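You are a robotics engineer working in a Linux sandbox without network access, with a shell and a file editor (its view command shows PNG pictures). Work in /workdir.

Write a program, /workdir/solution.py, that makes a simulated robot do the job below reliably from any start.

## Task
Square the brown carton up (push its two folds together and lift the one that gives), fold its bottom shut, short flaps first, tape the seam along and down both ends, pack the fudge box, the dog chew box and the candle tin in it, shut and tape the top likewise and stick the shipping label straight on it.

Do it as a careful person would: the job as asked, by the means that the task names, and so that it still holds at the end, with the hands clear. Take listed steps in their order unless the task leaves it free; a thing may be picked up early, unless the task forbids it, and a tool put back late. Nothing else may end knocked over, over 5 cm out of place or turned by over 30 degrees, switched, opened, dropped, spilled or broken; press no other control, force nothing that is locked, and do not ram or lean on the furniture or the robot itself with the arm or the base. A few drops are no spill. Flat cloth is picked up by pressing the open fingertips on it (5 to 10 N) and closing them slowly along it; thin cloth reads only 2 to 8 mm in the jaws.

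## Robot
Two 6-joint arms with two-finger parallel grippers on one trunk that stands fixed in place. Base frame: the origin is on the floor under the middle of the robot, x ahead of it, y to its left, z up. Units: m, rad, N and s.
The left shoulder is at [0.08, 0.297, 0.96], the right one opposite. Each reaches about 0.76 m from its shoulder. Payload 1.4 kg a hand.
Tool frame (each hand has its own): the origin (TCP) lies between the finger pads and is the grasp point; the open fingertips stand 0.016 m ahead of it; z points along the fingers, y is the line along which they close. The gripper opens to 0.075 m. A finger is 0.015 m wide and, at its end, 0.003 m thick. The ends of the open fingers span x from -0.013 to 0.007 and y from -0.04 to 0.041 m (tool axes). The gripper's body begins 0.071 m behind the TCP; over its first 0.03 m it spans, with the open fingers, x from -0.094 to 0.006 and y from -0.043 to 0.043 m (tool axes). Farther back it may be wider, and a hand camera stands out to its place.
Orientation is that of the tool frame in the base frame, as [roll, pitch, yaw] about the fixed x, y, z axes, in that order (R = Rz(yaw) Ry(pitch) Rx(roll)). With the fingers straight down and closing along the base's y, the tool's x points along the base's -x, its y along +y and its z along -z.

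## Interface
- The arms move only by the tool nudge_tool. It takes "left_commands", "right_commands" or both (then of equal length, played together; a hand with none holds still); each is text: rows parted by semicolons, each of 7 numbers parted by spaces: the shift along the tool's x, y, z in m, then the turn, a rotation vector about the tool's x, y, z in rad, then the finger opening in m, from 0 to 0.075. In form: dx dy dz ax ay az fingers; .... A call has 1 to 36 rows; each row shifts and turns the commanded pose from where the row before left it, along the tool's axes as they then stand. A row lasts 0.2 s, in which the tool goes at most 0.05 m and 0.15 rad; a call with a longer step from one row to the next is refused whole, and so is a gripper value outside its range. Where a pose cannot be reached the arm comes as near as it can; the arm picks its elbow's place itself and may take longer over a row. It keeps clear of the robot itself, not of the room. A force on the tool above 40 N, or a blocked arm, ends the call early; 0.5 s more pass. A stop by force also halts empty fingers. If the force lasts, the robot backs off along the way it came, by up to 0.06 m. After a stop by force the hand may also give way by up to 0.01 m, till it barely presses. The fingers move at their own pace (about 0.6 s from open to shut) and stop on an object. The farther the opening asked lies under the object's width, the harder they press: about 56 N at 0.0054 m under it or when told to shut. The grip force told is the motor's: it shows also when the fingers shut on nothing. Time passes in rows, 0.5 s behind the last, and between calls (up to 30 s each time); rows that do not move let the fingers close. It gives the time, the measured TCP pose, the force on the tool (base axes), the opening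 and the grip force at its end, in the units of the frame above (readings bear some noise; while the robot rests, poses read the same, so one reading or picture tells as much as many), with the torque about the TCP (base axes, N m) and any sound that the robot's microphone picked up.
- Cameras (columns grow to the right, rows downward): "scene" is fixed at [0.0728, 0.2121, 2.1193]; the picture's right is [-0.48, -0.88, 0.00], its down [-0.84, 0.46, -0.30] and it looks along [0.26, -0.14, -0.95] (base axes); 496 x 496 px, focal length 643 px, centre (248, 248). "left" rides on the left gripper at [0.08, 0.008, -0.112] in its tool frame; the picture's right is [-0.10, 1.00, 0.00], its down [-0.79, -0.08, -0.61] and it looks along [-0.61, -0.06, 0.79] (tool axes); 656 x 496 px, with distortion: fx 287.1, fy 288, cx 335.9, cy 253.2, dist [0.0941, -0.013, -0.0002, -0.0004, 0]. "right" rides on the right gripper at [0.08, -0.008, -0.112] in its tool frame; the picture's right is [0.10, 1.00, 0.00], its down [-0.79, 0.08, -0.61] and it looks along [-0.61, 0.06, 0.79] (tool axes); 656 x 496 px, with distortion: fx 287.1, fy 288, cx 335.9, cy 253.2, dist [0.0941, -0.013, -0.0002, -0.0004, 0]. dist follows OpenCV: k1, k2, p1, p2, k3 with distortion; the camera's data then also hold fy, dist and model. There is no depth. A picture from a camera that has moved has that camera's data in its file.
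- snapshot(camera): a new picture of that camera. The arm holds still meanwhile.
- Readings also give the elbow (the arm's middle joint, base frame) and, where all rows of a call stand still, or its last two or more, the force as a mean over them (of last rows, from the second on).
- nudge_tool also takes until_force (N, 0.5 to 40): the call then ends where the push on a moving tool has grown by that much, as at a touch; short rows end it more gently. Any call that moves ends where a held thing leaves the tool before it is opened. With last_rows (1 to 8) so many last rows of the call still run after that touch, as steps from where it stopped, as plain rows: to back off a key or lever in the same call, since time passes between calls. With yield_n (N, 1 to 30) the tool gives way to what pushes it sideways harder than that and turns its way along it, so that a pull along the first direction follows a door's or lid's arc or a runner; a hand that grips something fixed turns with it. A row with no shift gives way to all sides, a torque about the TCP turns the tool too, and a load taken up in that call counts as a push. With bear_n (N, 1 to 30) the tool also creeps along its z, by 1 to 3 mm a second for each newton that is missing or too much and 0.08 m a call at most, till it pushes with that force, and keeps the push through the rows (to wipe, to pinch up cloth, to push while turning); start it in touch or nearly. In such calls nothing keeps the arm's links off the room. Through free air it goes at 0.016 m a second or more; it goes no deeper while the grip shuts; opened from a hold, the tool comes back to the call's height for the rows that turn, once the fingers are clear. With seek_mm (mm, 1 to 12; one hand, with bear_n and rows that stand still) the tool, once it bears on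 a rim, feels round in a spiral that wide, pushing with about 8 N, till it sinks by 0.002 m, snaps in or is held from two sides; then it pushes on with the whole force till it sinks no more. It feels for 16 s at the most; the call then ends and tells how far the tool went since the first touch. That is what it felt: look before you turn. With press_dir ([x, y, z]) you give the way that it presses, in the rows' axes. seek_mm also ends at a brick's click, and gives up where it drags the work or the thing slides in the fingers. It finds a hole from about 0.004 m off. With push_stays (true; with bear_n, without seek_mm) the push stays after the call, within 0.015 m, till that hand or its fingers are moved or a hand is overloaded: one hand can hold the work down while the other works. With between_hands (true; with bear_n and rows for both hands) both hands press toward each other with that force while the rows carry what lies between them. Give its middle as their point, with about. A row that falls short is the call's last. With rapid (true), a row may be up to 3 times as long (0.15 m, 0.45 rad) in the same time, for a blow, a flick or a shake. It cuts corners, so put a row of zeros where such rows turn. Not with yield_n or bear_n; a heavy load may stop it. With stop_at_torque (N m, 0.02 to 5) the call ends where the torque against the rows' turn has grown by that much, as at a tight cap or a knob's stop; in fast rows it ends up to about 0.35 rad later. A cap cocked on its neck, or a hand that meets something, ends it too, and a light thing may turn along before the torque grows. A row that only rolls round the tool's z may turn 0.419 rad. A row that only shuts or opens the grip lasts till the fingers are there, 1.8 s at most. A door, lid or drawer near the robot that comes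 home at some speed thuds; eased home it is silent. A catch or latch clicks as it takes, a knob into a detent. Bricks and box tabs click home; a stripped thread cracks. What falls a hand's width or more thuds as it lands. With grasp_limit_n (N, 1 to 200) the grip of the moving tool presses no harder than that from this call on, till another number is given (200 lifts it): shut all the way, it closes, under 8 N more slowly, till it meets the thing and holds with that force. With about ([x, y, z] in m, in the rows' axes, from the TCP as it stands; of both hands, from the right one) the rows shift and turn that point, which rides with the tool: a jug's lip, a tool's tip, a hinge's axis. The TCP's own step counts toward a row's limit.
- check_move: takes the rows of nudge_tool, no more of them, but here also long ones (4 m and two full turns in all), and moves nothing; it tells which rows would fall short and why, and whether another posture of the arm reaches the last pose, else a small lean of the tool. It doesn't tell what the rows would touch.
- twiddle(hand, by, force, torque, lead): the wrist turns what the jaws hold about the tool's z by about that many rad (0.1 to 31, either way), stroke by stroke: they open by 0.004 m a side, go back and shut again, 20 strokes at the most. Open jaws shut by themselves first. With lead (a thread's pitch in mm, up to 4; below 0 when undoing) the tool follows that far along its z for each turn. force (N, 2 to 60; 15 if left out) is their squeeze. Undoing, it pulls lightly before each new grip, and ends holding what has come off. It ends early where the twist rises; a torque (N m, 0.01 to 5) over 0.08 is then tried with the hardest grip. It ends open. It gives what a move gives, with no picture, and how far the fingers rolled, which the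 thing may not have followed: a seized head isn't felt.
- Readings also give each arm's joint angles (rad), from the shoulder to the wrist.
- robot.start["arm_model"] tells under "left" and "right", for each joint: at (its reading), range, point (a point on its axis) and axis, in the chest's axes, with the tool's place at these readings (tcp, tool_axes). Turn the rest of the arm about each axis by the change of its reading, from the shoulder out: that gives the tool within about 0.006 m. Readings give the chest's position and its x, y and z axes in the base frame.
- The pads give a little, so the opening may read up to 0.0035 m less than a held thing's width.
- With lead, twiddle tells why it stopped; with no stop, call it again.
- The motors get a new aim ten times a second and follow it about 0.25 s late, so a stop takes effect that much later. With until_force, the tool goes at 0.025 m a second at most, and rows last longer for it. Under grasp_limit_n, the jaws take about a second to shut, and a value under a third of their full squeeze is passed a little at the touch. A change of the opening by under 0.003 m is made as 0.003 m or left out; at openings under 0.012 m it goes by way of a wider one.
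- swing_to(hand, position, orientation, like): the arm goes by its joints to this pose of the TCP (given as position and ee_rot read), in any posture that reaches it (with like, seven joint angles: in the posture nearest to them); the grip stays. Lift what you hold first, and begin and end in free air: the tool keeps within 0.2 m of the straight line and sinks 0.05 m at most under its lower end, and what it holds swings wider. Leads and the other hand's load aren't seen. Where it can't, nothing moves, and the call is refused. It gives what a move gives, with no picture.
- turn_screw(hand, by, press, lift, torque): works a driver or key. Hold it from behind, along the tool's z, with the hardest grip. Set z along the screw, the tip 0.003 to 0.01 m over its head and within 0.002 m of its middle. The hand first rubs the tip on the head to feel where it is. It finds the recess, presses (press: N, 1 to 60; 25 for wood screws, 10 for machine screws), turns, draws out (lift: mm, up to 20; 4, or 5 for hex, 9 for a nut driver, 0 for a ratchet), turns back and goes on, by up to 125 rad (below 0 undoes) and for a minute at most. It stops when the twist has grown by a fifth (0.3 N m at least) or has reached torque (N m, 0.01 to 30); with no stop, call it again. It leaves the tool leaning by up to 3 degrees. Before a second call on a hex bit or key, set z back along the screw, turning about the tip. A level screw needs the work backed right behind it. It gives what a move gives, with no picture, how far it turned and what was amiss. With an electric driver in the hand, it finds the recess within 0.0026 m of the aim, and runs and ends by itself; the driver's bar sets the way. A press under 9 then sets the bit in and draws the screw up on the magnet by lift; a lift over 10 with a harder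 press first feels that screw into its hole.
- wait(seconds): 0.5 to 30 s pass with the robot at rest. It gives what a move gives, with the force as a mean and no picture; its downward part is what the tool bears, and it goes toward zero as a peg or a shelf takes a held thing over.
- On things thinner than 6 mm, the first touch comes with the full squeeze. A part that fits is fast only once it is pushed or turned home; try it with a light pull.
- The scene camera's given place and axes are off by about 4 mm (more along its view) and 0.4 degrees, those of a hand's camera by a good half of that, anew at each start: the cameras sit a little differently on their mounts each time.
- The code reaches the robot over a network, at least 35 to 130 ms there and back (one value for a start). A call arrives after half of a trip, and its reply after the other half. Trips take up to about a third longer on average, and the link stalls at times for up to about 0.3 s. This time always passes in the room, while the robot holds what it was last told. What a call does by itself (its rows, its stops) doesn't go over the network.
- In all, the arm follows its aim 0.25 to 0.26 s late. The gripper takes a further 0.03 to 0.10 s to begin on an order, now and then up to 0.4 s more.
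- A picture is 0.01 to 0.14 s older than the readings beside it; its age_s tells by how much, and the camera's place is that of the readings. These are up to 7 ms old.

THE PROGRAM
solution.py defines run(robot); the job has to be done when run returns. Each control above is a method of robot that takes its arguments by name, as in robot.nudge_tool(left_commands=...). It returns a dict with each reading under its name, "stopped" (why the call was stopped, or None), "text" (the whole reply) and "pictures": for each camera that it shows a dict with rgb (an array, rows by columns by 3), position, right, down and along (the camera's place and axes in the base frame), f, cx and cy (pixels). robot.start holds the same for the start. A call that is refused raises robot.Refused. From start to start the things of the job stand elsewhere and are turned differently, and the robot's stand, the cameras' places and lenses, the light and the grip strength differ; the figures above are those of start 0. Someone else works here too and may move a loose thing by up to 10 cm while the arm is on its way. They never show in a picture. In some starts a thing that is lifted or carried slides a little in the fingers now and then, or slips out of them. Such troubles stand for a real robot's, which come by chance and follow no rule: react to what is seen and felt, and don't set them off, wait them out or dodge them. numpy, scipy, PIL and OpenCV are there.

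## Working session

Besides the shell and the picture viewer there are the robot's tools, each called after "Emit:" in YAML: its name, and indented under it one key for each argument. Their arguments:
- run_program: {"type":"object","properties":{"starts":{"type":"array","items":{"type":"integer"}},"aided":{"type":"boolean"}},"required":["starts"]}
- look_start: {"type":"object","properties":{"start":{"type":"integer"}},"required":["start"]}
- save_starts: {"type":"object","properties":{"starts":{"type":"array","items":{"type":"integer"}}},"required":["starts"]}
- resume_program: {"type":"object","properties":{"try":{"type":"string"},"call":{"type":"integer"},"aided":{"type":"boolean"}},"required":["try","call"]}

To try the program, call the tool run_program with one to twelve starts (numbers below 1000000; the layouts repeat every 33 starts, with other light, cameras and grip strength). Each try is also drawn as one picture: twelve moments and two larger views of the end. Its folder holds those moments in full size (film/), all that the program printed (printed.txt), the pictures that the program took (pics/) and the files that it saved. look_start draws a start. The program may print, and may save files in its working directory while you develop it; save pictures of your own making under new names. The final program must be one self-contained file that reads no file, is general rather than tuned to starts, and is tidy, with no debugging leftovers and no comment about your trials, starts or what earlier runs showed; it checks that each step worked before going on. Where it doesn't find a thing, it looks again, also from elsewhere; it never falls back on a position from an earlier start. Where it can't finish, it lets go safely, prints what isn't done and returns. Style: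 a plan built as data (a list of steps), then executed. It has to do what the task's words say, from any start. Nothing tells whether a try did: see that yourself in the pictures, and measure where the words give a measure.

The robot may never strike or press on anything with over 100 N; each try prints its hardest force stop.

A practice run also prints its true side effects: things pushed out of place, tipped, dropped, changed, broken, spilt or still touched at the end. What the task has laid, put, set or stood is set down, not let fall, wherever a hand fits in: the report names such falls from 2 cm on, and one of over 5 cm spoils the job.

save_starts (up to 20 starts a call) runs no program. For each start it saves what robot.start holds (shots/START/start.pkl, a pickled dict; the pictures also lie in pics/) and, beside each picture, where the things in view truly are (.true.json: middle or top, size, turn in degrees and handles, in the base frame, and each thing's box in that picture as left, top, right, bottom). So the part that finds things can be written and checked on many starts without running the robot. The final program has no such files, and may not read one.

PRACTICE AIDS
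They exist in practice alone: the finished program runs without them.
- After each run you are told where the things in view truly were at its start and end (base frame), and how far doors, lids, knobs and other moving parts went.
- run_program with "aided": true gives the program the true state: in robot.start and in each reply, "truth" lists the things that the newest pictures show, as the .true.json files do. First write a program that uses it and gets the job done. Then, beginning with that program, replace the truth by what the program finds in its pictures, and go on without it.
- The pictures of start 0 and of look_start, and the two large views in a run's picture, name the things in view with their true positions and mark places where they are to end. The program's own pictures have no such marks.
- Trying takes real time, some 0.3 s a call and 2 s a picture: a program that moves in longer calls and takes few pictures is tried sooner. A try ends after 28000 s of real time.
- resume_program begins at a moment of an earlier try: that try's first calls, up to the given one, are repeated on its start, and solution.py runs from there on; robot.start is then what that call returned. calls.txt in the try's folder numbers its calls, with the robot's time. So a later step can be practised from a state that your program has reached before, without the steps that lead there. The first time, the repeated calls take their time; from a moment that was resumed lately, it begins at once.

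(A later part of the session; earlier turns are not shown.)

Emit:
run_program:
  starts: [168,186,207,208,209,210,211,212,213,214,215,216]
  aided: false

```text
start 168: the program ran to its end; ended at 795 s after 405 calls; force stops 0; side effects: none; picture: runs/113_start168/film.png
truly, at the start (base frame, m): brown carton middle [0.376, 0.009, 0.75], turned -89.0 degrees; fudge box middle [0.256, 0.251, 0.766], turned -85.0 degrees; brown carton inside top [0.332, 0.008, 0.836], turned -89.0 degrees; dog chew box middle [0.384, 0.221, 0.768], turned 47.0 degrees; candle tin middle [0.275, -0.343, 0.768], turned -89.0 degrees; shipping label middle [0.49, 0.277, 0.823], turned -89.0 degrees; brown carton back bottom flap middle [0.287, -0.163, 0.76], turned to 0.0 degrees (shut 90.0, open 0.0); brown carton back wall middle [0.38, -0.161, 0.76], turned to 178.0 degrees (shut 90.0, open 0.0); grey packing board middle [0.403, -0.075, 0.744], turned -89.0 degrees; brown carton front bottom flap middle [0.283, 0.007, 0.75], turned to 0.0 degrees (shut 90.0, open 0.0); brown carton left bottom flap middle [0.286, 0.042, 0.757], turned to 0.0 degrees (shut 90.0, open 0.0); brown carton left wall middle [0.376, 0.044, 0.757], turned to 2.0 degrees (shut 90.0, open 0.0); brown carton back top flap middle [0.474, -0.159, 0.76], turned to 0.0 degrees (shut 90.0, open 0.0); label feeder middle [0.516, 0.277, 0.785], turned -89.0 degrees; brown carton front top flap middle [0.47, 0.011, 0.75], turned to 0.0 degrees (shut 90.0, open 0.0); brown carton left top flap middle [0.465, 0.046, 0.757], turned to 0.0 degrees (shut 90.0, open 0.0)
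truly, at the end (base frame, m): brown carton middle [0.467, -0.036, 0.8], turned -38.0 degrees; shipping label middle [0.44, -0.079, 0.853], turned -128.0 degrees; red tape gun middle [0.405, -0.454, 0.777], turned 12.0 degrees; brown carton back top flap middle [0.392, -0.143, 0.851], turned to 90.2 degrees (shut 90.0, open 0.0); brown carton back wall middle [0.365, -0.177, 0.8], turned to 92.2 degrees (shut 90.0, open 0.0); label feeder middle [0.516, 0.277, 0.785], turned -89.0 degrees; brown carton right top flap middle [0.477, -0.156, 0.847], turned to 89.9 degrees (shut 90.0, open 0.0); brown carton right wall middle [0.512, -0.181, 0.8], turned to 87.8 degrees (shut 90.0, open 0.0)
truly, parts that move: brown carton back bottom flap turns from 90 (shut) to 0 (open) degrees: 0 at the start, -7.9 to 90.3 on the way, 90 at the end; brown carton back wall turns from 90 (shut) to 0 (open) degrees: 178 at the start, 48 to 178 on the way, 92.2 at the end; brown carton front bottom flap turns from 90 (shut) to 0 (open) degrees: 0 at the start, -1.2 to 90.3 on the way, 90 at the end; brown carton left bottom flap turns from 90 (shut) to 0 (open) degrees: 0 at the start, 0 to 111.4 on the way, 89.7 at the end; brown carton left wall turns from 90 (shut) to 0 (open) degrees: 2 at the start, 2 to 132 on the way, 87.8 at the end; brown carton back top flap turns from 90 (shut) to 0 (open) degrees: 0 at the start, -0.5 to 90.3 on the way, 90.2 at the end; brown carton front top flap turns from 90 (shut) to 0 (open) degrees: 0 at the start, -4.4 to 90.3 on the way, 90.2 at the end; brown carton left top flap turns from 90 (shut) to 0 (open) degrees: 0 at the start, 0 to 111.2 on the way, 89.9 at the end
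The carton is packed, taped and labelled.

start 186: the program ran to its end; ended at 1073 s after 525 calls; force stops 0; side effects: none; picture: runs/113_start186/film.png
truly, at the start (base frame, m): brown carton middle [0.475, -0.105, 0.75], turned -90.0 degrees; fudge box middle [0.351, 0.077, 0.766], turned 150.0 degrees; brown carton inside top [0.43, -0.105, 0.836], turned -90.0 degrees; dog chew box middle [0.49, 0.164, 0.768], turned 31.0 degrees; candle tin middle [0.333, -0.428, 0.768], turned 86.0 degrees; shipping label middle [0.595, 0.16, 0.823], turned -90.0 degrees; brown carton front bottom flap middle [0.381, -0.105, 0.75], turned to 0.0 degrees (shut 90.0, open 0.0); brown carton left bottom flap middle [0.385, -0.07, 0.757], turned to 0.0 degrees (shut 90.0, open 0.0); brown carton back bottom flap middle [0.381, -0.275, 0.76], turned to 0.0 degrees (shut 90.0, open 0.0); brown carton left wall middle [0.475, -0.07, 0.757], turned to 2.0 degrees (shut 90.0, open 0.0); brown carton back wall middle [0.475, -0.275, 0.76], turned to 178.0 degrees (shut 90.0, open 0.0); grey packing board middle [0.5, -0.19, 0.744], turned -90.0 degrees; brown carton left top flap middle [0.565, -0.07, 0.757], turned to 0.0 degrees (shut 90.0, open 0.0); brown carton front top flap middle [0.569, -0.105, 0.75], turned to 0.0 degrees (shut 90.0, open 0.0); brown carton back top flap middle [0.569, -0.275, 0.76], turned to 0.0 degrees (shut 90.0, open 0.0)
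truly, at the end (base frame, m): brown carton middle [0.486, -0.042, 0.8], turned -38.0 degrees; shipping label middle [0.459, -0.08, 0.853], turned -128.0 degrees; brown carton back top flap middle [0.405, -0.145, 0.851], turned to 90.1 degrees (shut 90.0, open 0.0); brown carton back wall middle [0.379, -0.179, 0.8], turned to 90.3 degrees (shut 90.0, open 0.0); red tape gun middle [0.491, -0.565, 0.777], turned 11.0 degrees; brown carton right top flap middle [0.494, -0.159, 0.847], turned to 89.9 degrees (shut 90.0, open 0.0)
truly, parts that move: brown carton front bottom flap turns from 90 (shut) to 0 (open) degrees: 0 at the start, -1.1 to 90.3 on the way, 90 at the end; brown carton left bottom flap turns from 90 (shut) to 0 (open) degrees: 0 at the start, 0 to 112.5 on the way, 89.7 at the end; brown carton back bottom flap turns from 90 (shut) to 0 (open) degrees: 0 at the start, -7.7 to 90.3 on the way, 90 at the end; brown carton left wall turns from 90 (shut) to 0 (open) degrees: 2 at the start, 2 to 132 on the way, 89.7 at the end; brown carton back wall turns from 90 (shut) to 0 (open) degrees: 178 at the start, 48 to 178 on the way, 90.3 at the end; brown carton left top flap turns from 90 (shut) to 0 (open) degrees: 0 at the start, 0 to 112.1 on the way, 89.9 at the end; brown carton front top flap turns from 90 (shut) to 0 (open) degrees: 0 at the start, -10.6 to 90.3 on the way, 90.2 at the end; brown carton back top flap turns from 90 (shut) to 0 (open) degrees: 0 at the start, -1.1 to 90.3 on the way, 90.1 at the end
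The carton is packed, taped and labelled.

start 207: the program ran to its end; ended at 856 s after 428 calls; force stops 0; side effects: none; picture: runs/113_start207/film.png
truly, at the start (base frame, m): brown carton middle [0.473, 0.115, 0.75], turned -89.0 degrees; fudge box middle [0.345, 0.295, 0.766], turned 89.0 degrees; brown carton inside top [0.428, 0.114, 0.836], turned -89.0 degrees; dog chew box middle [0.443, 0.304, 0.768], turned -97.0 degrees; candle tin middle [0.368, -0.237, 0.768], turned -89.0 degrees; shipping label middle [0.589, 0.382, 0.823], turned -89.0 degrees; brown carton back bottom flap middle [0.382, -0.057, 0.76], turned to 0.0 degrees (shut 90.0, open 0.0); brown carton front bottom flap middle [0.379, 0.113, 0.75], turned to 0.0 degrees (shut 90.0, open 0.0); brown carton back wall middle [0.476, -0.055, 0.76], turned to 178.0 degrees (shut 90.0, open 0.0); brown carton left bottom flap middle [0.383, 0.148, 0.757], turned to 0.0 degrees (shut 90.0, open 0.0); grey packing board middle [0.499, 0.03, 0.744], turned -89.0 degrees; brown carton left wall middle [0.473, 0.15, 0.757], turned to 2.0 degrees (shut 90.0, open 0.0); label feeder middle [0.615, 0.382, 0.785], turned -89.0 degrees; brown carton back top flap middle [0.57, -0.054, 0.76], turned to 0.0 degrees (shut 90.0, open 0.0); brown carton left top flap middle [0.562, 0.151, 0.757], turned to 0.0 degrees (shut 90.0, open 0.0); brown carton front top flap middle [0.567, 0.116, 0.75], turned to 0.0 degrees (shut 90.0, open 0.0)
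truly, at the end (base frame, m): brown carton middle [0.483, -0.04, 0.8], turned -39.0 degrees; shipping label middle [0.457, -0.083, 0.853], turned -129.0 degrees; brown carton back top flap middle [0.406, -0.146, 0.851], turned to 90.1 degrees (shut 90.0, open 0.0); brown carton back wall middle [0.379, -0.18, 0.8], turned to 92.2 degrees (shut 90.0, open 0.0); red tape gun middle [0.496, -0.349, 0.777], turned 11.0 degrees; brown carton right top flap middle [0.492, -0.16, 0.847], turned to 89.9 degrees (shut 90.0, open 0.0); label feeder middle [0.616, 0.382, 0.785], turned -89.0 degrees; brown carton right wall middle [0.526, -0.186, 0.8], turned to 87.8 degrees (shut 90.0, open 0.0)
truly, parts that move: brown carton back bottom flap turns from 90 (shut) to 0 (open) degrees: 0 at the start, -8 to 90.3 on the way, 90 at the end; brown carton front bottom flap turns from 90 (shut) to 0 (open) degrees: 0 at the start, -1.5 to 90.3 on the way, 90 at the end; brown carton back wall turns from 90 (shut) to 0 (open) degrees: 178 at the start, 48.1 to 178 on the way, 92.2 at the end; brown carton left bottom flap turns from 90 (shut) to 0 (open) degrees: 0 at the start, 0 to 110.7 on the way, 89.7 at the end; brown carton left wall turns from 90 (shut) to 0 (open) degrees: 2 at the start, 2 to 131.9 on the way, 87.8 at the end; brown carton back top flap turns from 90 (shut) to 0 (open) degrees: 0 at the start, -1.2 to 90.3 on the way, 90.1 at the end; brown carton left top flap turns from 90 (shut) to 0 (open) degrees: 0 at the start, -3.8 to 109.7 on the way, 89.9 at the end; brown carton front top flap turns from 90 (shut) to 0 (open) degrees: 0 at the start, -4.6 to 90.3 on the way, 90.2 at the end
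The carton is packed, taped and labelled.

start 208: the program ran to its end; ended at 800 s after 414 calls; force stops 0; side effects: none; picture: runs/113_start208/film.png
truly, at the start (base frame, m): brown carton middle [0.525, 0.045, 0.75], turned -90.0 degrees; fudge box middle [0.41, 0.29, 0.766], turned -86.0 degrees; brown carton inside top [0.48, 0.045, 0.836], turned -90.0 degrees; dog chew box middle [0.523, 0.312, 0.768], turned 0.0 degrees; candle tin middle [0.415, -0.305, 0.768], turned -90.0 degrees; shipping label middle [0.645, 0.31, 0.823], turned -90.0 degrees; brown carton back bottom flap middle [0.431, -0.125, 0.76], turned to 0.0 degrees (shut 90.0, open 0.0); brown carton right bottom flap middle [0.435, -0.16, 0.753], turned to -0.0 degrees (shut 90.0, open 0.0); brown carton front bottom flap middle [0.431, 0.045, 0.75], turned to 0.0 degrees (shut 90.0, open 0.0); brown carton back wall middle [0.525, -0.125, 0.76], turned to 178.0 degrees (shut 90.0, open 0.0); brown carton left bottom flap middle [0.435, 0.08, 0.757], turned to 0.0 degrees (shut 90.0, open 0.0); brown carton right wall middle [0.525, -0.16, 0.753], turned to 2.0 degrees (shut 90.0, open 0.0); grey packing board middle [0.55, -0.04, 0.744], turned -90.0 degrees; brown carton left wall middle [0.525, 0.08, 0.757], turned to 2.0 degrees (shut 90.0, open 0.0); brown carton back top flap middle [0.619, -0.125, 0.76], turned to 0.0 degrees (shut 90.0, open 0.0); brown carton right top flap middle [0.615, -0.16, 0.753], turned to -0.0 degrees (shut 90.0, open 0.0)
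truly, at the end (base frame, m): brown carton middle [0.511, -0.034, 0.8], turned -37.0 degrees; shipping label middle [0.485, -0.075, 0.853], turned -126.0 degrees; brown carton back wall middle [0.412, -0.176, 0.8], turned to 91.9 degrees (shut 90.0, open 0.0); brown carton back top flap middle [0.438, -0.141, 0.851], turned to 90.1 degrees (shut 90.0, open 0.0); red tape gun middle [0.539, -0.416, 0.777], turned 10.0 degrees; brown carton right top flap middle [0.524, -0.153, 0.847], turned to 89.9 degrees (shut 90.0, open 0.0)
truly, parts that move: brown carton back bottom flap turns from 90 (shut) to 0 (open) degrees: 0 at the start, -7.8 to 90.3 on the way, 90 at the end; brown carton right bottom flap turns from 90 (shut) to 0 (open) degrees: -0 at the start, -0 to 114.3 on the way, 89.7 at the end; brown carton front bottom flap turns from 90 (shut) to 0 (open) degrees: 0 at the start, -1.1 to 90.3 on the way, 90 at the end; brown carton back wall turns from 90 (shut) to 0 (open) degrees: 178 at the start, 47.6 to 178 on the way, 91.9 at the end; brown carton left bottom flap turns from 90 (shut) to 0 (open) degrees: 0 at the start, 0 to 113.3 on the way, 89.7 at the end; brown carton right wall turns from 90 (shut) to 0 (open) degrees: 2 at the start, 2 to 132.4 on the way, 88.1 at the end; brown carton left wall turns from 90 (shut) to 0 (open) degrees: 2 at the start, 2 to 132.4 on the way, 88.1 at the end; brown carton back top flap turns from 90 (shut) to 0 (open) degrees: 0 at the start, -1.7 to 90.3 on the way, 90.1 at the end
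The carton is packed, taped and labelled.

start 209: the program ran to its end; ended at 831 s after 427 calls; force stops 0; side effects: none; picture: runs/113_start209/film.png
truly, at the start (base frame, m): brown carton middle [0.425, -0.005, 0.75], turned -90.0 degrees; fudge box middle [0.31, 0.24, 0.766], turned -86.0 degrees; brown carton inside top [0.38, -0.005, 0.836], turned -90.0 degrees; dog chew box middle [0.418, 0.236, 0.768], turned -146.0 degrees; candle tin middle [0.315, -0.355, 0.768], turned -90.0 degrees; shipping label middle [0.545, 0.26, 0.823], turned -90.0 degrees; brown carton back bottom flap middle [0.331, -0.175, 0.76], turned to 0.0 degrees (shut 90.0, open 0.0); brown carton back wall middle [0.425, -0.175, 0.76], turned to 178.0 degrees (shut 90.0, open 0.0); brown carton front bottom flap middle [0.331, -0.005, 0.75], turned to 0.0 degrees (shut 90.0, open 0.0); brown carton left bottom flap middle [0.335, 0.03, 0.757], turned to 0.0 degrees (shut 90.0, open 0.0); grey packing board middle [0.45, -0.09, 0.744], turned -90.0 degrees; brown carton left wall middle [0.425, 0.03, 0.757], turned to 2.0 degrees (shut 90.0, open 0.0); brown carton back top flap middle [0.519, -0.175, 0.76], turned to 0.0 degrees (shut 90.0, open 0.0); brown carton front top flap middle [0.519, -0.005, 0.75], turned to 0.0 degrees (shut 90.0, open 0.0); brown carton left top flap middle [0.515, 0.03, 0.757], turned to 0.0 degrees (shut 90.0, open 0.0); red tape gun middle [0.439, -0.466, 0.777], turned 10.0 degrees
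truly, at the end (base frame, m): brown carton middle [0.483, -0.038, 0.8], turned -37.0 degrees; shipping label middle [0.454, -0.082, 0.853], turned -128.0 degrees; red tape gun middle [0.445, -0.468, 0.777], turned 10.0 degrees; brown carton back top flap middle [0.405, -0.143, 0.851], turned to 90.1 degrees (shut 90.0, open 0.0); brown carton back wall middle [0.379, -0.178, 0.8], turned to 90.6 degrees (shut 90.0, open 0.0); brown carton right top flap middle [0.494, -0.156, 0.847], turned to 89.9 degrees (shut 90.0, open 0.0); label feeder middle [0.571, 0.26, 0.785], turned -90.0 degrees; brown carton right wall middle [0.528, -0.182, 0.8], turned to 89.4 degrees (shut 90.0, open 0.0)
truly, parts that move: brown carton back bottom flap turns from 90 (shut) to 0 (open) degrees: 0 at the start, -7.6 to 90.3 on the way, 90 at the end; brown carton back wall turns from 90 (shut) to 0 (open) degrees: 178 at the start, 47.5 to 178 on the way, 90.6 at the end; brown carton front bottom flap turns from 90 (shut) to 0 (open) degrees: 0 at the start, -0.3 to 90.3 on the way, 90 at the end; brown carton left bottom flap turns from 90 (shut) to 0 (open) degrees: 0 at the start, 0 to 110.5 on the way, 89.7 at the end; brown carton left wall turns from 90 (shut) to 0 (open) degrees: 2 at the start, 2 to 132.5 on the way, 89.4 at the end; brown carton back top flap turns from 90 (shut) to 0 (open) degrees: 0 at the start, -0.9 to 90.3 on the way, 90.1 at the end; brown carton front top flap turns from 90 (shut) to 0 (open) degrees: 0 at the start, -3.1 to 90.3 on the way, 90.2 at the end; brown carton left top flap turns from 90 (shut) to 0 (open) degrees: 0 at the start, 0 to 109.5 on the way, 89.9 at the end
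The carton is packed, taped and labelled.

start 210: the program ran to its end; ended at 832 s after 409 calls; force stops 0; side effects: none; picture: runs/113_start210/film.png
truly, at the start (base frame, m): brown carton middle [0.524, -0.083, 0.75], turned -89.0 degrees; fudge box middle [0.391, 0.12, 0.766], turned -80.0 degrees; brown carton inside top [0.479, -0.084, 0.836], turned -89.0 degrees; dog chew box middle [0.523, 0.186, 0.768], turned 40.0 degrees; candle tin middle [0.419, -0.435, 0.768], turned -89.0 degrees; shipping label middle [0.64, 0.183, 0.823], turned -89.0 degrees; brown carton front bottom flap middle [0.43, -0.085, 0.75], turned to 0.0 degrees (shut 90.0, open 0.0); brown carton back bottom flap middle [0.432, -0.254, 0.76], turned to 0.0 degrees (shut 90.0, open 0.0); brown carton left bottom flap middle [0.433, -0.049, 0.757], turned to 0.0 degrees (shut 90.0, open 0.0); brown carton back wall middle [0.526, -0.253, 0.76], turned to 178.0 degrees (shut 90.0, open 0.0); brown carton left wall middle [0.523, -0.048, 0.757], turned to 2.0 degrees (shut 90.0, open 0.0); grey packing board middle [0.55, -0.168, 0.744], turned -89.0 degrees; brown carton left top flap middle [0.613, -0.047, 0.757], turned to 0.0 degrees (shut 90.0, open 0.0); brown carton front top flap middle [0.618, -0.082, 0.75], turned to 0.0 degrees (shut 90.0, open 0.0); brown carton back top flap middle [0.62, -0.252, 0.76], turned to 0.0 degrees (shut 90.0, open 0.0)
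truly, at the end (base frame, m): brown carton middle [0.511, -0.037, 0.8], turned -38.0 degrees; shipping label middle [0.484, -0.08, 0.853], turned -128.0 degrees; brown carton back wall middle [0.409, -0.178, 0.8], turned to 92.0 degrees (shut 90.0, open 0.0); brown carton back top flap middle [0.435, -0.144, 0.851], turned to 90.1 degrees (shut 90.0, open 0.0); red tape gun middle [0.542, -0.544, 0.777], turned 11.0 degrees; brown carton right top flap middle [0.521, -0.157, 0.847], turned to 89.9 degrees (shut 90.0, open 0.0)
truly, parts that move: brown carton front bottom flap turns from 90 (shut) to 0 (open) degrees: 0 at the start, -1.1 to 90.3 on the way, 90 at the end; brown carton back bottom flap turns from 90 (shut) to 0 (open) degrees: 0 at the start, -7.9 to 90.3 on the way, 90 at the end; brown carton left bottom flap turns from 90 (shut) to 0 (open) degrees: 0 at the start, 0 to 112.9 on the way, 89.7 at the end; brown carton back wall turns from 90 (shut) to 0 (open) degrees: 178 at the start, 47.3 to 178 on the way, 92 at the end; brown carton left wall turns from 90 (shut) to 0 (open) degrees: 2 at the start, 2 to 132.7 on the way, 88 at the end; brown carton left top flap turns from 90 (shut) to 0 (open) degrees: 0 at the start, 0 to 111.2 on the way, 89.9 at the end; brown carton front top flap turns from 90 (shut) to 0 (open) degrees: 0 at the start, -2.7 to 90.3 on the way, 90.2 at the end; brown carton back top flap turns from 90 (shut) to 0 (open) degrees: 0 at the start, -1.3 to 90.3 on the way, 90.1 at the end
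The carton is packed, taped and labelled.

start 211: the program ran to its end; ended at 825 s after 414 calls; force stops 0; side effects: none; picture: runs/113_start211/film.png
truly, at the start (base frame, m): brown carton middle [0.47, 0.069, 0.75], turned -91.0 degrees; fudge box middle [0.358, 0.315, 0.766], turned -87.0 degrees; brown carton inside top [0.426, 0.069, 0.836], turned -91.0 degrees; dog chew box middle [0.482, 0.276, 0.768], turned -87.0 degrees; candle tin middle [0.357, -0.28, 0.768], turned -91.0 degrees; shipping label middle [0.593, 0.333, 0.823], turned -91.0 degrees; brown carton back bottom flap middle [0.375, -0.1, 0.76], turned to 0.0 degrees (shut 90.0, open 0.0); brown carton front bottom flap middle [0.377, 0.07, 0.75], turned to 0.0 degrees (shut 90.0, open 0.0); brown carton left bottom flap middle [0.381, 0.105, 0.757], turned to 0.0 degrees (shut 90.0, open 0.0); brown carton back wall middle [0.469, -0.101, 0.76], turned to 178.0 degrees (shut 90.0, open 0.0); brown carton left wall middle [0.471, 0.104, 0.757], turned to 2.0 degrees (shut 90.0, open 0.0); grey packing board middle [0.495, -0.016, 0.744], turned -91.0 degrees; brown carton back top flap middle [0.563, -0.102, 0.76], turned to 0.0 degrees (shut 90.0, open 0.0); brown carton left top flap middle [0.561, 0.103, 0.757], turned to 0.0 degrees (shut 90.0, open 0.0); label feeder middle [0.619, 0.332, 0.785], turned -91.0 degrees; brown carton front top flap middle [0.564, 0.068, 0.75], turned to 0.0 degrees (shut 90.0, open 0.0)
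truly, at the end (base frame, m): brown carton middle [0.484, -0.039, 0.8], turned -38.0 degrees; shipping label middle [0.452, -0.077, 0.853], turned -128.0 degrees; red tape gun middle [0.482, -0.395, 0.777], turned 10.0 degrees; brown carton back top flap middle [0.405, -0.143, 0.851], turned to 90.1 degrees (shut 90.0, open 0.0); brown carton back wall middle [0.378, -0.177, 0.8], turned to 90.5 degrees (shut 90.0, open 0.0); brown carton right top flap middle [0.493, -0.157, 0.847], turned to 89.9 degrees (shut 90.0, open 0.0)
truly, parts that move: brown carton back bottom flap turns from 90 (shut) to 0 (open) degrees: 0 at the start, -7.2 to 90.3 on the way, 90 at the end; brown carton front bottom flap turns from 90 (shut) to 0 (open) degrees: 0 at the start, -1.5 to 90.3 on the way, 90 at the end; brown carton left bottom flap turns from 90 (shut) to 0 (open) degrees: 0 at the start, 0 to 112.6 on the way, 89.7 at the end; brown carton back wall turns from 90 (shut) to 0 (open) degrees: 178 at the start, 48.8 to 178 on the way, 90.5 at the end; brown carton left wall turns from 90 (shut) to 0 (open) degrees: 2 at the start, 2 to 131.2 on the way, 89.5 at the end; brown carton back top flap turns from 90 (shut) to 0 (open) degrees: 0 at the start, -1.4 to 90.3 on the way, 90.1 at the end; brown carton left top flap turns from 90 (shut) to 0 (open) degrees: 0 at the start, 0 to 111.4 on the way, 89.9 at the end; brown carton front top flap turns from 90 (shut) to 0 (open) degrees: 0 at the start, -0.6 to 90.3 on the way, 90.2 at the end
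The carton is packed, taped and labelled.

start 212: the program ran to its end; ended at 1156 s after 577 calls; force stops 0; side effects: none; picture: runs/113_start212/film.png
truly, at the start (base frame, m): brown carton middle [0.425, -0.055, 0.75], turned -90.0 degrees; fudge box middle [0.307, 0.233, 0.766], turned -120.0 degrees; brown carton inside top [0.38, -0.055, 0.836], turned -90.0 degrees; dog chew box middle [0.426, 0.133, 0.768], turned -128.0 degrees; candle tin middle [0.391, -0.38, 0.768], turned -90.0 degrees; shipping label middle [0.545, 0.21, 0.823], turned -90.0 degrees; brown carton front bottom flap middle [0.331, -0.055, 0.75], turned to 0.0 degrees (shut 90.0, open 0.0); brown carton left bottom flap middle [0.335, -0.02, 0.757], turned to 0.0 degrees (shut 90.0, open 0.0); brown carton back bottom flap middle [0.331, -0.225, 0.76], turned to 0.0 degrees (shut 90.0, open 0.0); brown carton left wall middle [0.425, -0.02, 0.757], turned to 2.0 degrees (shut 90.0, open 0.0); brown carton back wall middle [0.425, -0.225, 0.76], turned to 178.0 degrees (shut 90.0, open 0.0); grey packing board middle [0.45, -0.14, 0.744], turned -90.0 degrees; brown carton left top flap middle [0.515, -0.02, 0.757], turned to 0.0 degrees (shut 90.0, open 0.0); brown carton front top flap middle [0.519, -0.055, 0.75], turned to 0.0 degrees (shut 90.0, open 0.0); brown carton back top flap middle [0.519, -0.225, 0.76], turned to 0.0 degrees (shut 90.0, open 0.0); label feeder middle [0.571, 0.21, 0.785], turned -90.0 degrees
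truly, at the end (base frame, m): brown carton middle [0.496, -0.042, 0.8], turned -37.0 degrees; shipping label middle [0.471, -0.081, 0.853], turned -127.0 degrees; red tape gun middle [0.443, -0.519, 0.777], turned 10.0 degrees; brown carton back top flap middle [0.418, -0.147, 0.851], turned to 90.1 degrees (shut 90.0, open 0.0); brown carton back wall middle [0.392, -0.181, 0.8], turned to 90.6 degrees (shut 90.0, open 0.0); brown carton right top flap middle [0.507, -0.159, 0.847], turned to 89.9 degrees (shut 90.0, open 0.0)
truly, parts that move: brown carton front bottom flap turns from 90 (shut) to 0 (open) degrees: 0 at the start, -0.3 to 90.3 on the way, 90 at the end; brown carton left bottom flap turns from 90 (shut) to 0 (open) degrees: 0 at the start, 0 to 111.6 on the way, 89.7 at the end; brown carton back bottom flap turns from 90 (shut) to 0 (open) degrees: 0 at the start, -7.4 to 90.3 on the way, 90 at the end; brown carton left wall turns from 90 (shut) to 0 (open) degrees: 2 at the start, 2 to 135 on the way, 89.4 at the end; brown carton back wall turns from 90 (shut) to 0 (open) degrees: 178 at the start, 45 to 178 on the way, 90.6 at the end; brown carton left top flap turns from 90 (shut) to 0 (open) degrees: 0 at the start, 0 to 110.7 on the way, 89.9 at the end; brown carton front top flap turns from 90 (shut) to 0 (open) degrees: 0 at the start, -4.2 to 90.3 on the way, 90.2 at the end; brown carton back top flap turns from 90 (shut) to 0 (open) degrees: 0 at the start, -1.5 to 90.3 on the way, 90.1 at the end
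The carton is packed, taped and labelled.

start 213: the program ran to its end; ended at 809 s after 412 calls; force stops 0; side effects: none; picture: runs/113_start213/film.png
truly, at the start (base frame, m): brown carton middle [0.523, -0.06, 0.75], turned -90.0 degrees; fudge box middle [0.409, 0.185, 0.766], turned -86.0 degrees; brown carton inside top [0.478, -0.06, 0.836], turned -90.0 degrees; dog chew box middle [0.504, 0.185, 0.768], turned -92.0 degrees; candle tin middle [0.412, -0.41, 0.768], turned -90.0 degrees; shipping label middle [0.644, 0.205, 0.823], turned -90.0 degrees; brown carton front bottom flap middle [0.429, -0.06, 0.75], turned to 0.0 degrees (shut 90.0, open 0.0); brown carton back bottom flap middle [0.428, -0.23, 0.76], turned to 0.0 degrees (shut 90.0, open 0.0); brown carton left bottom flap middle [0.433, -0.025, 0.757], turned to 0.0 degrees (shut 90.0, open 0.0); brown carton back wall middle [0.522, -0.23, 0.76], turned to 178.0 degrees (shut 90.0, open 0.0); brown carton left wall middle [0.523, -0.025, 0.757], turned to 2.0 degrees (shut 90.0, open 0.0); grey packing board middle [0.548, -0.145, 0.744], turned -90.0 degrees; brown carton front top flap middle [0.617, -0.06, 0.75], turned to 0.0 degrees (shut 90.0, open 0.0); brown carton left top flap middle [0.613, -0.025, 0.757], turned to 0.0 degrees (shut 90.0, open 0.0); brown carton back top flap middle [0.616, -0.23, 0.76], turned to 0.0 degrees (shut 90.0, open 0.0)
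truly, at the end (base frame, m): brown carton middle [0.511, -0.039, 0.8], turned -38.0 degrees; shipping label middle [0.485, -0.078, 0.853], turned -128.0 degrees; brown carton back wall middle [0.407, -0.178, 0.8], turned to 91.1 degrees (shut 90.0, open 0.0); brown carton back top flap middle [0.434, -0.144, 0.851], turned to 90.1 degrees (shut 90.0, open 0.0); red tape gun middle [0.534, -0.521, 0.777], turned 10.0 degrees; brown carton right top flap middle [0.521, -0.157, 0.847], turned to 89.9 degrees (shut 90.0, open 0.0)
truly, parts that move: brown carton front bottom flap turns from 90 (shut) to 0 (open) degrees: 0 at the start, -2.2 to 90.3 on the way, 90 at the end; brown carton back bottom flap turns from 90 (shut) to 0 (open) degrees: 0 at the start, -6.8 to 90.3 on the way, 90 at the end; brown carton left bottom flap turns from 90 (shut) to 0 (open) degrees: 0 at the start, 0 to 112.5 on the way, 89.7 at the end; brown carton back wall turns from 90 (shut) to 0 (open) degrees: 178 at the start, 49 to 178 on the way, 91.1 at the end; brown carton left wall turns from 90 (shut) to 0 (open) degrees: 2 at the start, 2 to 131 on the way, 88.8 at the end; brown carton front top flap turns from 90 (shut) to 0 (open) degrees: 0 at the start, -3.7 to 90.3 on the way, 90.2 at the end; brown carton left top flap turns from 90 (shut) to 0 (open) degrees: 0 at the start, -0.7 to 109.5 on the way, 89.9 at the end; brown carton back top flap turns from 90 (shut) to 0 (open) degrees: 0 at the start, -1.2 to 90.3 on the way, 90.1 at the end
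The carton is packed, taped and labelled.

start 214: the program ran to its end; ended at 833 s after 428 calls; force stops 0; side effects: none; picture: runs/113_start214/film.png
truly, at the start (base frame, m): brown carton middle [0.371, 0.033, 0.75], turned -89.0 degrees; fudge box middle [0.303, 0.32, 0.766], turned 98.0 degrees; brown carton inside top [0.326, 0.032, 0.836], turned -89.0 degrees; dog chew box middle [0.398, 0.189, 0.768], turned 0.0 degrees; candle tin middle [0.265, -0.319, 0.768], turned -89.0 degrees; shipping label middle [0.488, 0.299, 0.823], turned -89.0 degrees; brown carton back bottom flap middle [0.279, -0.138, 0.76], turned to 0.0 degrees (shut 90.0, open 0.0); brown carton left bottom flap middle [0.281, 0.067, 0.757], turned to 0.0 degrees (shut 90.0, open 0.0); brown carton back wall middle [0.373, -0.137, 0.76], turned to 178.0 degrees (shut 90.0, open 0.0); label feeder middle [0.514, 0.299, 0.785], turned -89.0 degrees; brown carton front bottom flap middle [0.277, 0.031, 0.75], turned to 0.0 degrees (shut 90.0, open 0.0); brown carton left wall middle [0.37, 0.068, 0.757], turned to 2.0 degrees (shut 90.0, open 0.0); grey packing board middle [0.397, -0.052, 0.744], turned -89.0 degrees; brown carton left top flap middle [0.46, 0.069, 0.757], turned to 0.0 degrees (shut 90.0, open 0.0); brown carton back top flap middle [0.467, -0.136, 0.76], turned to 0.0 degrees (shut 90.0, open 0.0); brown carton front top flap middle [0.465, 0.034, 0.75], turned to 0.0 degrees (shut 90.0, open 0.0)
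truly, at the end (base frame, m): brown carton middle [0.463, -0.034, 0.8], turned -37.0 degrees; shipping label middle [0.432, -0.072, 0.853], turned -127.0 degrees; red tape gun middle [0.39, -0.431, 0.777], turned 11.0 degrees; brown carton back top flap middle [0.385, -0.139, 0.851], turned to 90.2 degrees (shut 90.0, open 0.0); brown carton back wall middle [0.359, -0.173, 0.8], turned to 90.6 degrees (shut 90.0, open 0.0); label feeder middle [0.516, 0.299, 0.785], turned -89.0 degrees; brown carton right top flap middle [0.473, -0.151, 0.847], turned to 89.9 degrees (shut 90.0, open 0.0); brown carton right wall middle [0.508, -0.177, 0.8], turned to 89.4 degrees (shut 90.0, open 0.0)
truly, parts that move: brown carton back bottom flap turns from 90 (shut) to 0 (open) degrees: 0 at the start, -7.3 to 90.3 on the way, 90 at the end; brown carton left bottom flap turns from 90 (shut) to 0 (open) degrees: 0 at the start, 0 to 110.4 on the way, 89.7 at the end; brown carton back wall turns from 90 (shut) to 0 (open) degrees: 178 at the start, 46.8 to 178 on the way, 90.6 at the end; brown carton front bottom flap turns from 90 (shut) to 0 (open) degrees: 0 at the start, -0.3 to 90.3 on the way, 90 at the end; brown carton left wall turns from 90 (shut) to 0 (open) degrees: 2 at the start, 2 to 133.2 on the way, 89.4 at the end; brown carton left top flap turns from 90 (shut) to 0 (open) degrees: 0 at the start, 0 to 111.1 on the way, 89.9 at the end; brown carton back top flap turns from 90 (shut) to 0 (open) degrees: 0 at the start, -1.1 to 90.3 on the way, 90.2 at the end; brown carton front top flap turns from 90 (shut) to 0 (open) degrees: 0 at the start, -1.5 to 90.3 on the way, 90.2 at the end
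The carton is packed, taped and labelled.

start 215: the program ran to its end; ended at 833 s after 417 calls; force stops 0; side effects: none; picture: runs/113_start215/film.png
truly, at the start (base frame, m): brown carton middle [0.433, -0.021, 0.75], turned -86.0 degrees; fudge box middle [0.301, 0.209, 0.766], turned 69.0 degrees; brown carton inside top [0.389, -0.025, 0.836], turned -86.0 degrees; dog chew box middle [0.407, 0.167, 0.768], turned 93.0 degrees; candle tin middle [0.315, -0.355, 0.768], turned -90.0 degrees; shipping label middle [0.545, 0.26, 0.823], turned -90.0 degrees; brown carton back bottom flap middle [0.353, -0.198, 0.76], turned to 0.0 degrees (shut 90.0, open 0.0); brown carton front bottom flap middle [0.34, -0.028, 0.75], turned to 0.0 degrees (shut 90.0, open 0.0); brown carton left bottom flap middle [0.341, 0.007, 0.757], turned to 0.0 degrees (shut 90.0, open 0.0); brown carton back wall middle [0.446, -0.191, 0.76], turned to 178.0 degrees (shut 90.0, open 0.0); grey packing board middle [0.45, -0.09, 0.744], turned -90.0 degrees; brown carton left wall middle [0.43, 0.014, 0.757], turned to 2.0 degrees (shut 90.0, open 0.0); label feeder middle [0.571, 0.26, 0.785], turned -90.0 degrees; brown carton back top flap middle [0.54, -0.183, 0.76], turned to 0.0 degrees (shut 90.0, open 0.0); brown carton front top flap middle [0.527, -0.014, 0.75], turned to 0.0 degrees (shut 90.0, open 0.0); brown carton left top flap middle [0.52, 0.021, 0.757], turned to 0.0 degrees (shut 90.0, open 0.0)
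truly, at the end (base frame, m): brown carton middle [0.49, -0.036, 0.8], turned -37.0 degrees; shipping label middle [0.464, -0.077, 0.853], turned -127.0 degrees; red tape gun middle [0.444, -0.468, 0.777], turned 10.0 degrees; brown carton back top flap middle [0.412, -0.141, 0.851], turned to 90.1 degrees (shut 90.0, open 0.0); brown carton back wall middle [0.386, -0.176, 0.8], turned to 90.8 degrees (shut 90.0, open 0.0); brown carton right top flap middle [0.5, -0.154, 0.847], turned to 89.9 degrees (shut 90.0, open 0.0)
truly, parts that move: brown carton back bottom flap turns from 90 (shut) to 0 (open) degrees: 0 at the start, -6.9 to 90.3 on the way, 90 at the end; brown carton front bottom flap turns from 90 (shut) to 0 (open) degrees: 0 at the start, -0.6 to 90.3 on the way, 90 at the end; brown carton left bottom flap turns from 90 (shut) to 0 (open) degrees: 0 at the start, 0 to 110.3 on the way, 89.7 at the end; brown carton back wall turns from 90 (shut) to 0 (open) degrees: 178 at the start, 45 to 178 on the way, 90.8 at the end; brown carton left wall turns from 90 (shut) to 0 (open) degrees: 2 at the start, 2 to 135 on the way, 89.2 at the end; brown carton back top flap turns from 90 (shut) to 0 (open) degrees: 0 at the start, -1.1 to 90.3 on the way, 90.1 at the end; brown carton front top flap turns from 90 (shut) to 0 (open) degrees: 0 at the start, -3.6 to 90.3 on the way, 90.2 at the end; brown carton left top flap turns from 90 (shut) to 0 (open) degrees: 0 at the start, 0 to 110.6 on the way, 89.9 at the end
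The carton is packed, taped and labelled.

start 216: the program ran to its end; ended at 825 s after 414 calls; force stops 0; side effects: none; picture: runs/113_start216/film.png
truly, at the start (base frame, m): brown carton middle [0.427, 0.084, 0.75], turned -89.0 degrees; fudge box middle [0.276, 0.284, 0.766], turned -90.0 degrees; brown carton inside top [0.382, 0.083, 0.836], turned -89.0 degrees; dog chew box middle [0.371, 0.293, 0.768], turned -166.0 degrees; candle tin middle [0.322, -0.268, 0.768], turned -89.0 degrees; shipping label middle [0.543, 0.351, 0.823], turned -89.0 degrees; brown carton back bottom flap middle [0.335, -0.087, 0.76], turned to 0.0 degrees (shut 90.0, open 0.0); brown carton front bottom flap middle [0.333, 0.083, 0.75], turned to 0.0 degrees (shut 90.0, open 0.0); brown carton left bottom flap middle [0.336, 0.118, 0.757], turned to 0.0 degrees (shut 90.0, open 0.0); brown carton back wall middle [0.429, -0.086, 0.76], turned to 178.0 degrees (shut 90.0, open 0.0); grey packing board middle [0.453, -0.001, 0.744], turned -89.0 degrees; brown carton left wall middle [0.426, 0.119, 0.757], turned to 2.0 degrees (shut 90.0, open 0.0); brown carton back top flap middle [0.523, -0.084, 0.76], turned to 0.0 degrees (shut 90.0, open 0.0); brown carton front top flap middle [0.52, 0.085, 0.75], turned to 0.0 degrees (shut 90.0, open 0.0); brown carton left top flap middle [0.516, 0.12, 0.757], turned to 0.0 degrees (shut 90.0, open 0.0); label feeder middle [0.569, 0.351, 0.785], turned -89.0 degrees
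truly, at the end (base frame, m): brown carton middle [0.483, -0.039, 0.8], turned -38.0 degrees; shipping label middle [0.454, -0.077, 0.853], turned -127.0 degrees; red tape gun middle [0.452, -0.382, 0.777], turned 11.0 degrees; brown carton back top flap middle [0.404, -0.143, 0.851], turned to 90.2 degrees (shut 90.0, open 0.0); brown carton back wall middle [0.377, -0.177, 0.8], turned to 90.4 degrees (shut 90.0, open 0.0); label feeder middle [0.569, 0.351, 0.785], turned -89.0 degrees; brown carton right top flap middle [0.492, -0.157, 0.847], turned to 89.9 degrees (shut 90.0, open 0.0)
truly, parts that move: brown carton back bottom flap turns from 90 (shut) to 0 (open) degrees: 0 at the start, -7.5 to 90.3 on the way, 90 at the end; brown carton front bottom flap turns from 90 (shut) to 0 (open) degrees: 0 at the start, 0 to 90.3 on the way, 90 at the end; brown carton left bottom flap turns from 90 (shut) to 0 (open) degrees: 0 at the start, 0 to 110.9 on the way, 89.7 at the end; brown carton back wall turns from 90 (shut) to 0 (open) degrees: 178 at the start, 47 to 178 on the way, 90.4 at the end; brown carton left wall turns from 90 (shut) to 0 (open) degrees: 2 at the start, 2 to 133 on the way, 89.6 at the end; brown carton back top flap turns from 90 (shut) to 0 (open) degrees: 0 at the start, -1.2 to 90.3 on the way, 90.2 at the end; brown carton front top flap turns from 90 (shut) to 0 (open) degrees: 0 at the start, -9.5 to 90.3 on the way, 90.2 at the end; brown carton left top flap turns from 90 (shut) to 0 (open) degrees: 0 at the start, 0 to 110.4 on the way, 89.9 at the end
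The carton is packed, taped and labelled.
```

```bash
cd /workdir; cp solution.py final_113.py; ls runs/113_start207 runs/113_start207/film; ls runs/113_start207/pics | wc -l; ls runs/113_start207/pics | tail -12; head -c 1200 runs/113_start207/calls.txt
```

```text
runs/113_start207:
calls.txt
film
film.png
pics
printed.txt
solution.py

runs/113_start207/film:
00_0s.png
01_51s.png
02_96s.png
03_160s.png
04_223s.png
05_301s.png
06_402s.png
07_518s.png
08_614s.png
09_677s.png
10_758s.png
11_856s.png
220
425_right.json
425_right.png
429_left.json
429_left.png
440_left.json
440_left.png
465_left.json
465_left.png
466_right.json
466_right.png
467_scene.json
467_scene.png
1 3.4 s nudge_tool
2 4.2 s swing_to
3 5.1 s swing_to
4 5.2 s snapshot
5 9.6 s nudge_tool
6 9.7 s snapshot
7 12.4 s nudge_tool
8 12.6 s snapshot
9 15.0 s nudge_tool
10 15.1 s snapshot
11 17.1 s nudge_tool
12 17.2 s snapshot
13 19.3 s nudge_tool
14 19.4 s snapshot
15 24.0 s nudge_tool
16 24.1 s snapshot
17 28.8 s nudge_tool
18 32.8 s nudge_tool
19 32.9 s snapshot
20 35.3 s nudge_tool
21 35.4 s snapshot
22 37.9 s nudge_tool
23 37.9 s snapshot
24 40.0 s nudge_tool
25 40.1 s snapshot
26 42.1 s nudge_tool
27 42.3 s snapshot
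28 46.7 s nudge_tool
29 46.9 s snapshot
30 51.3 s nudge_tool
31 51.4 s snapshot
32 61.4 s nudge_tool
33 61.5 s snapshot
34 63.8 s nudge_tool
35 63.9 s snapshot
36 66.2 s nudge_tool
37 70.4 s nudge_tool
38 72.0 s nudge_tool
39 73.0 s nudge_tool
40 74.6 s nudge_tool
41 74.7 s snapshot
42 79.5 s nudge_tool
43 79.6 s snapshot
44 81.9 s nudge_tool
45 82.0 s snapshot
46 84.5 s nudge_tool
47 86.9 s nudge_tool
48 88.4 s nudge_tool
49 89.4 s nudge_tool
50 91.0 s nudge_tool
51 91.1 s snapshot
52 96.5 s nudge_tool
53 98.9 s nudge_tool
54 101.4 s nudge_tool
55 103.2 s nudge_tool
56 106.2 s nudge_tool
57 106.3 s snapshot
58 106.5 s snapshot
59 106.6 s snapshot
60 110.8 s nudge_too
```

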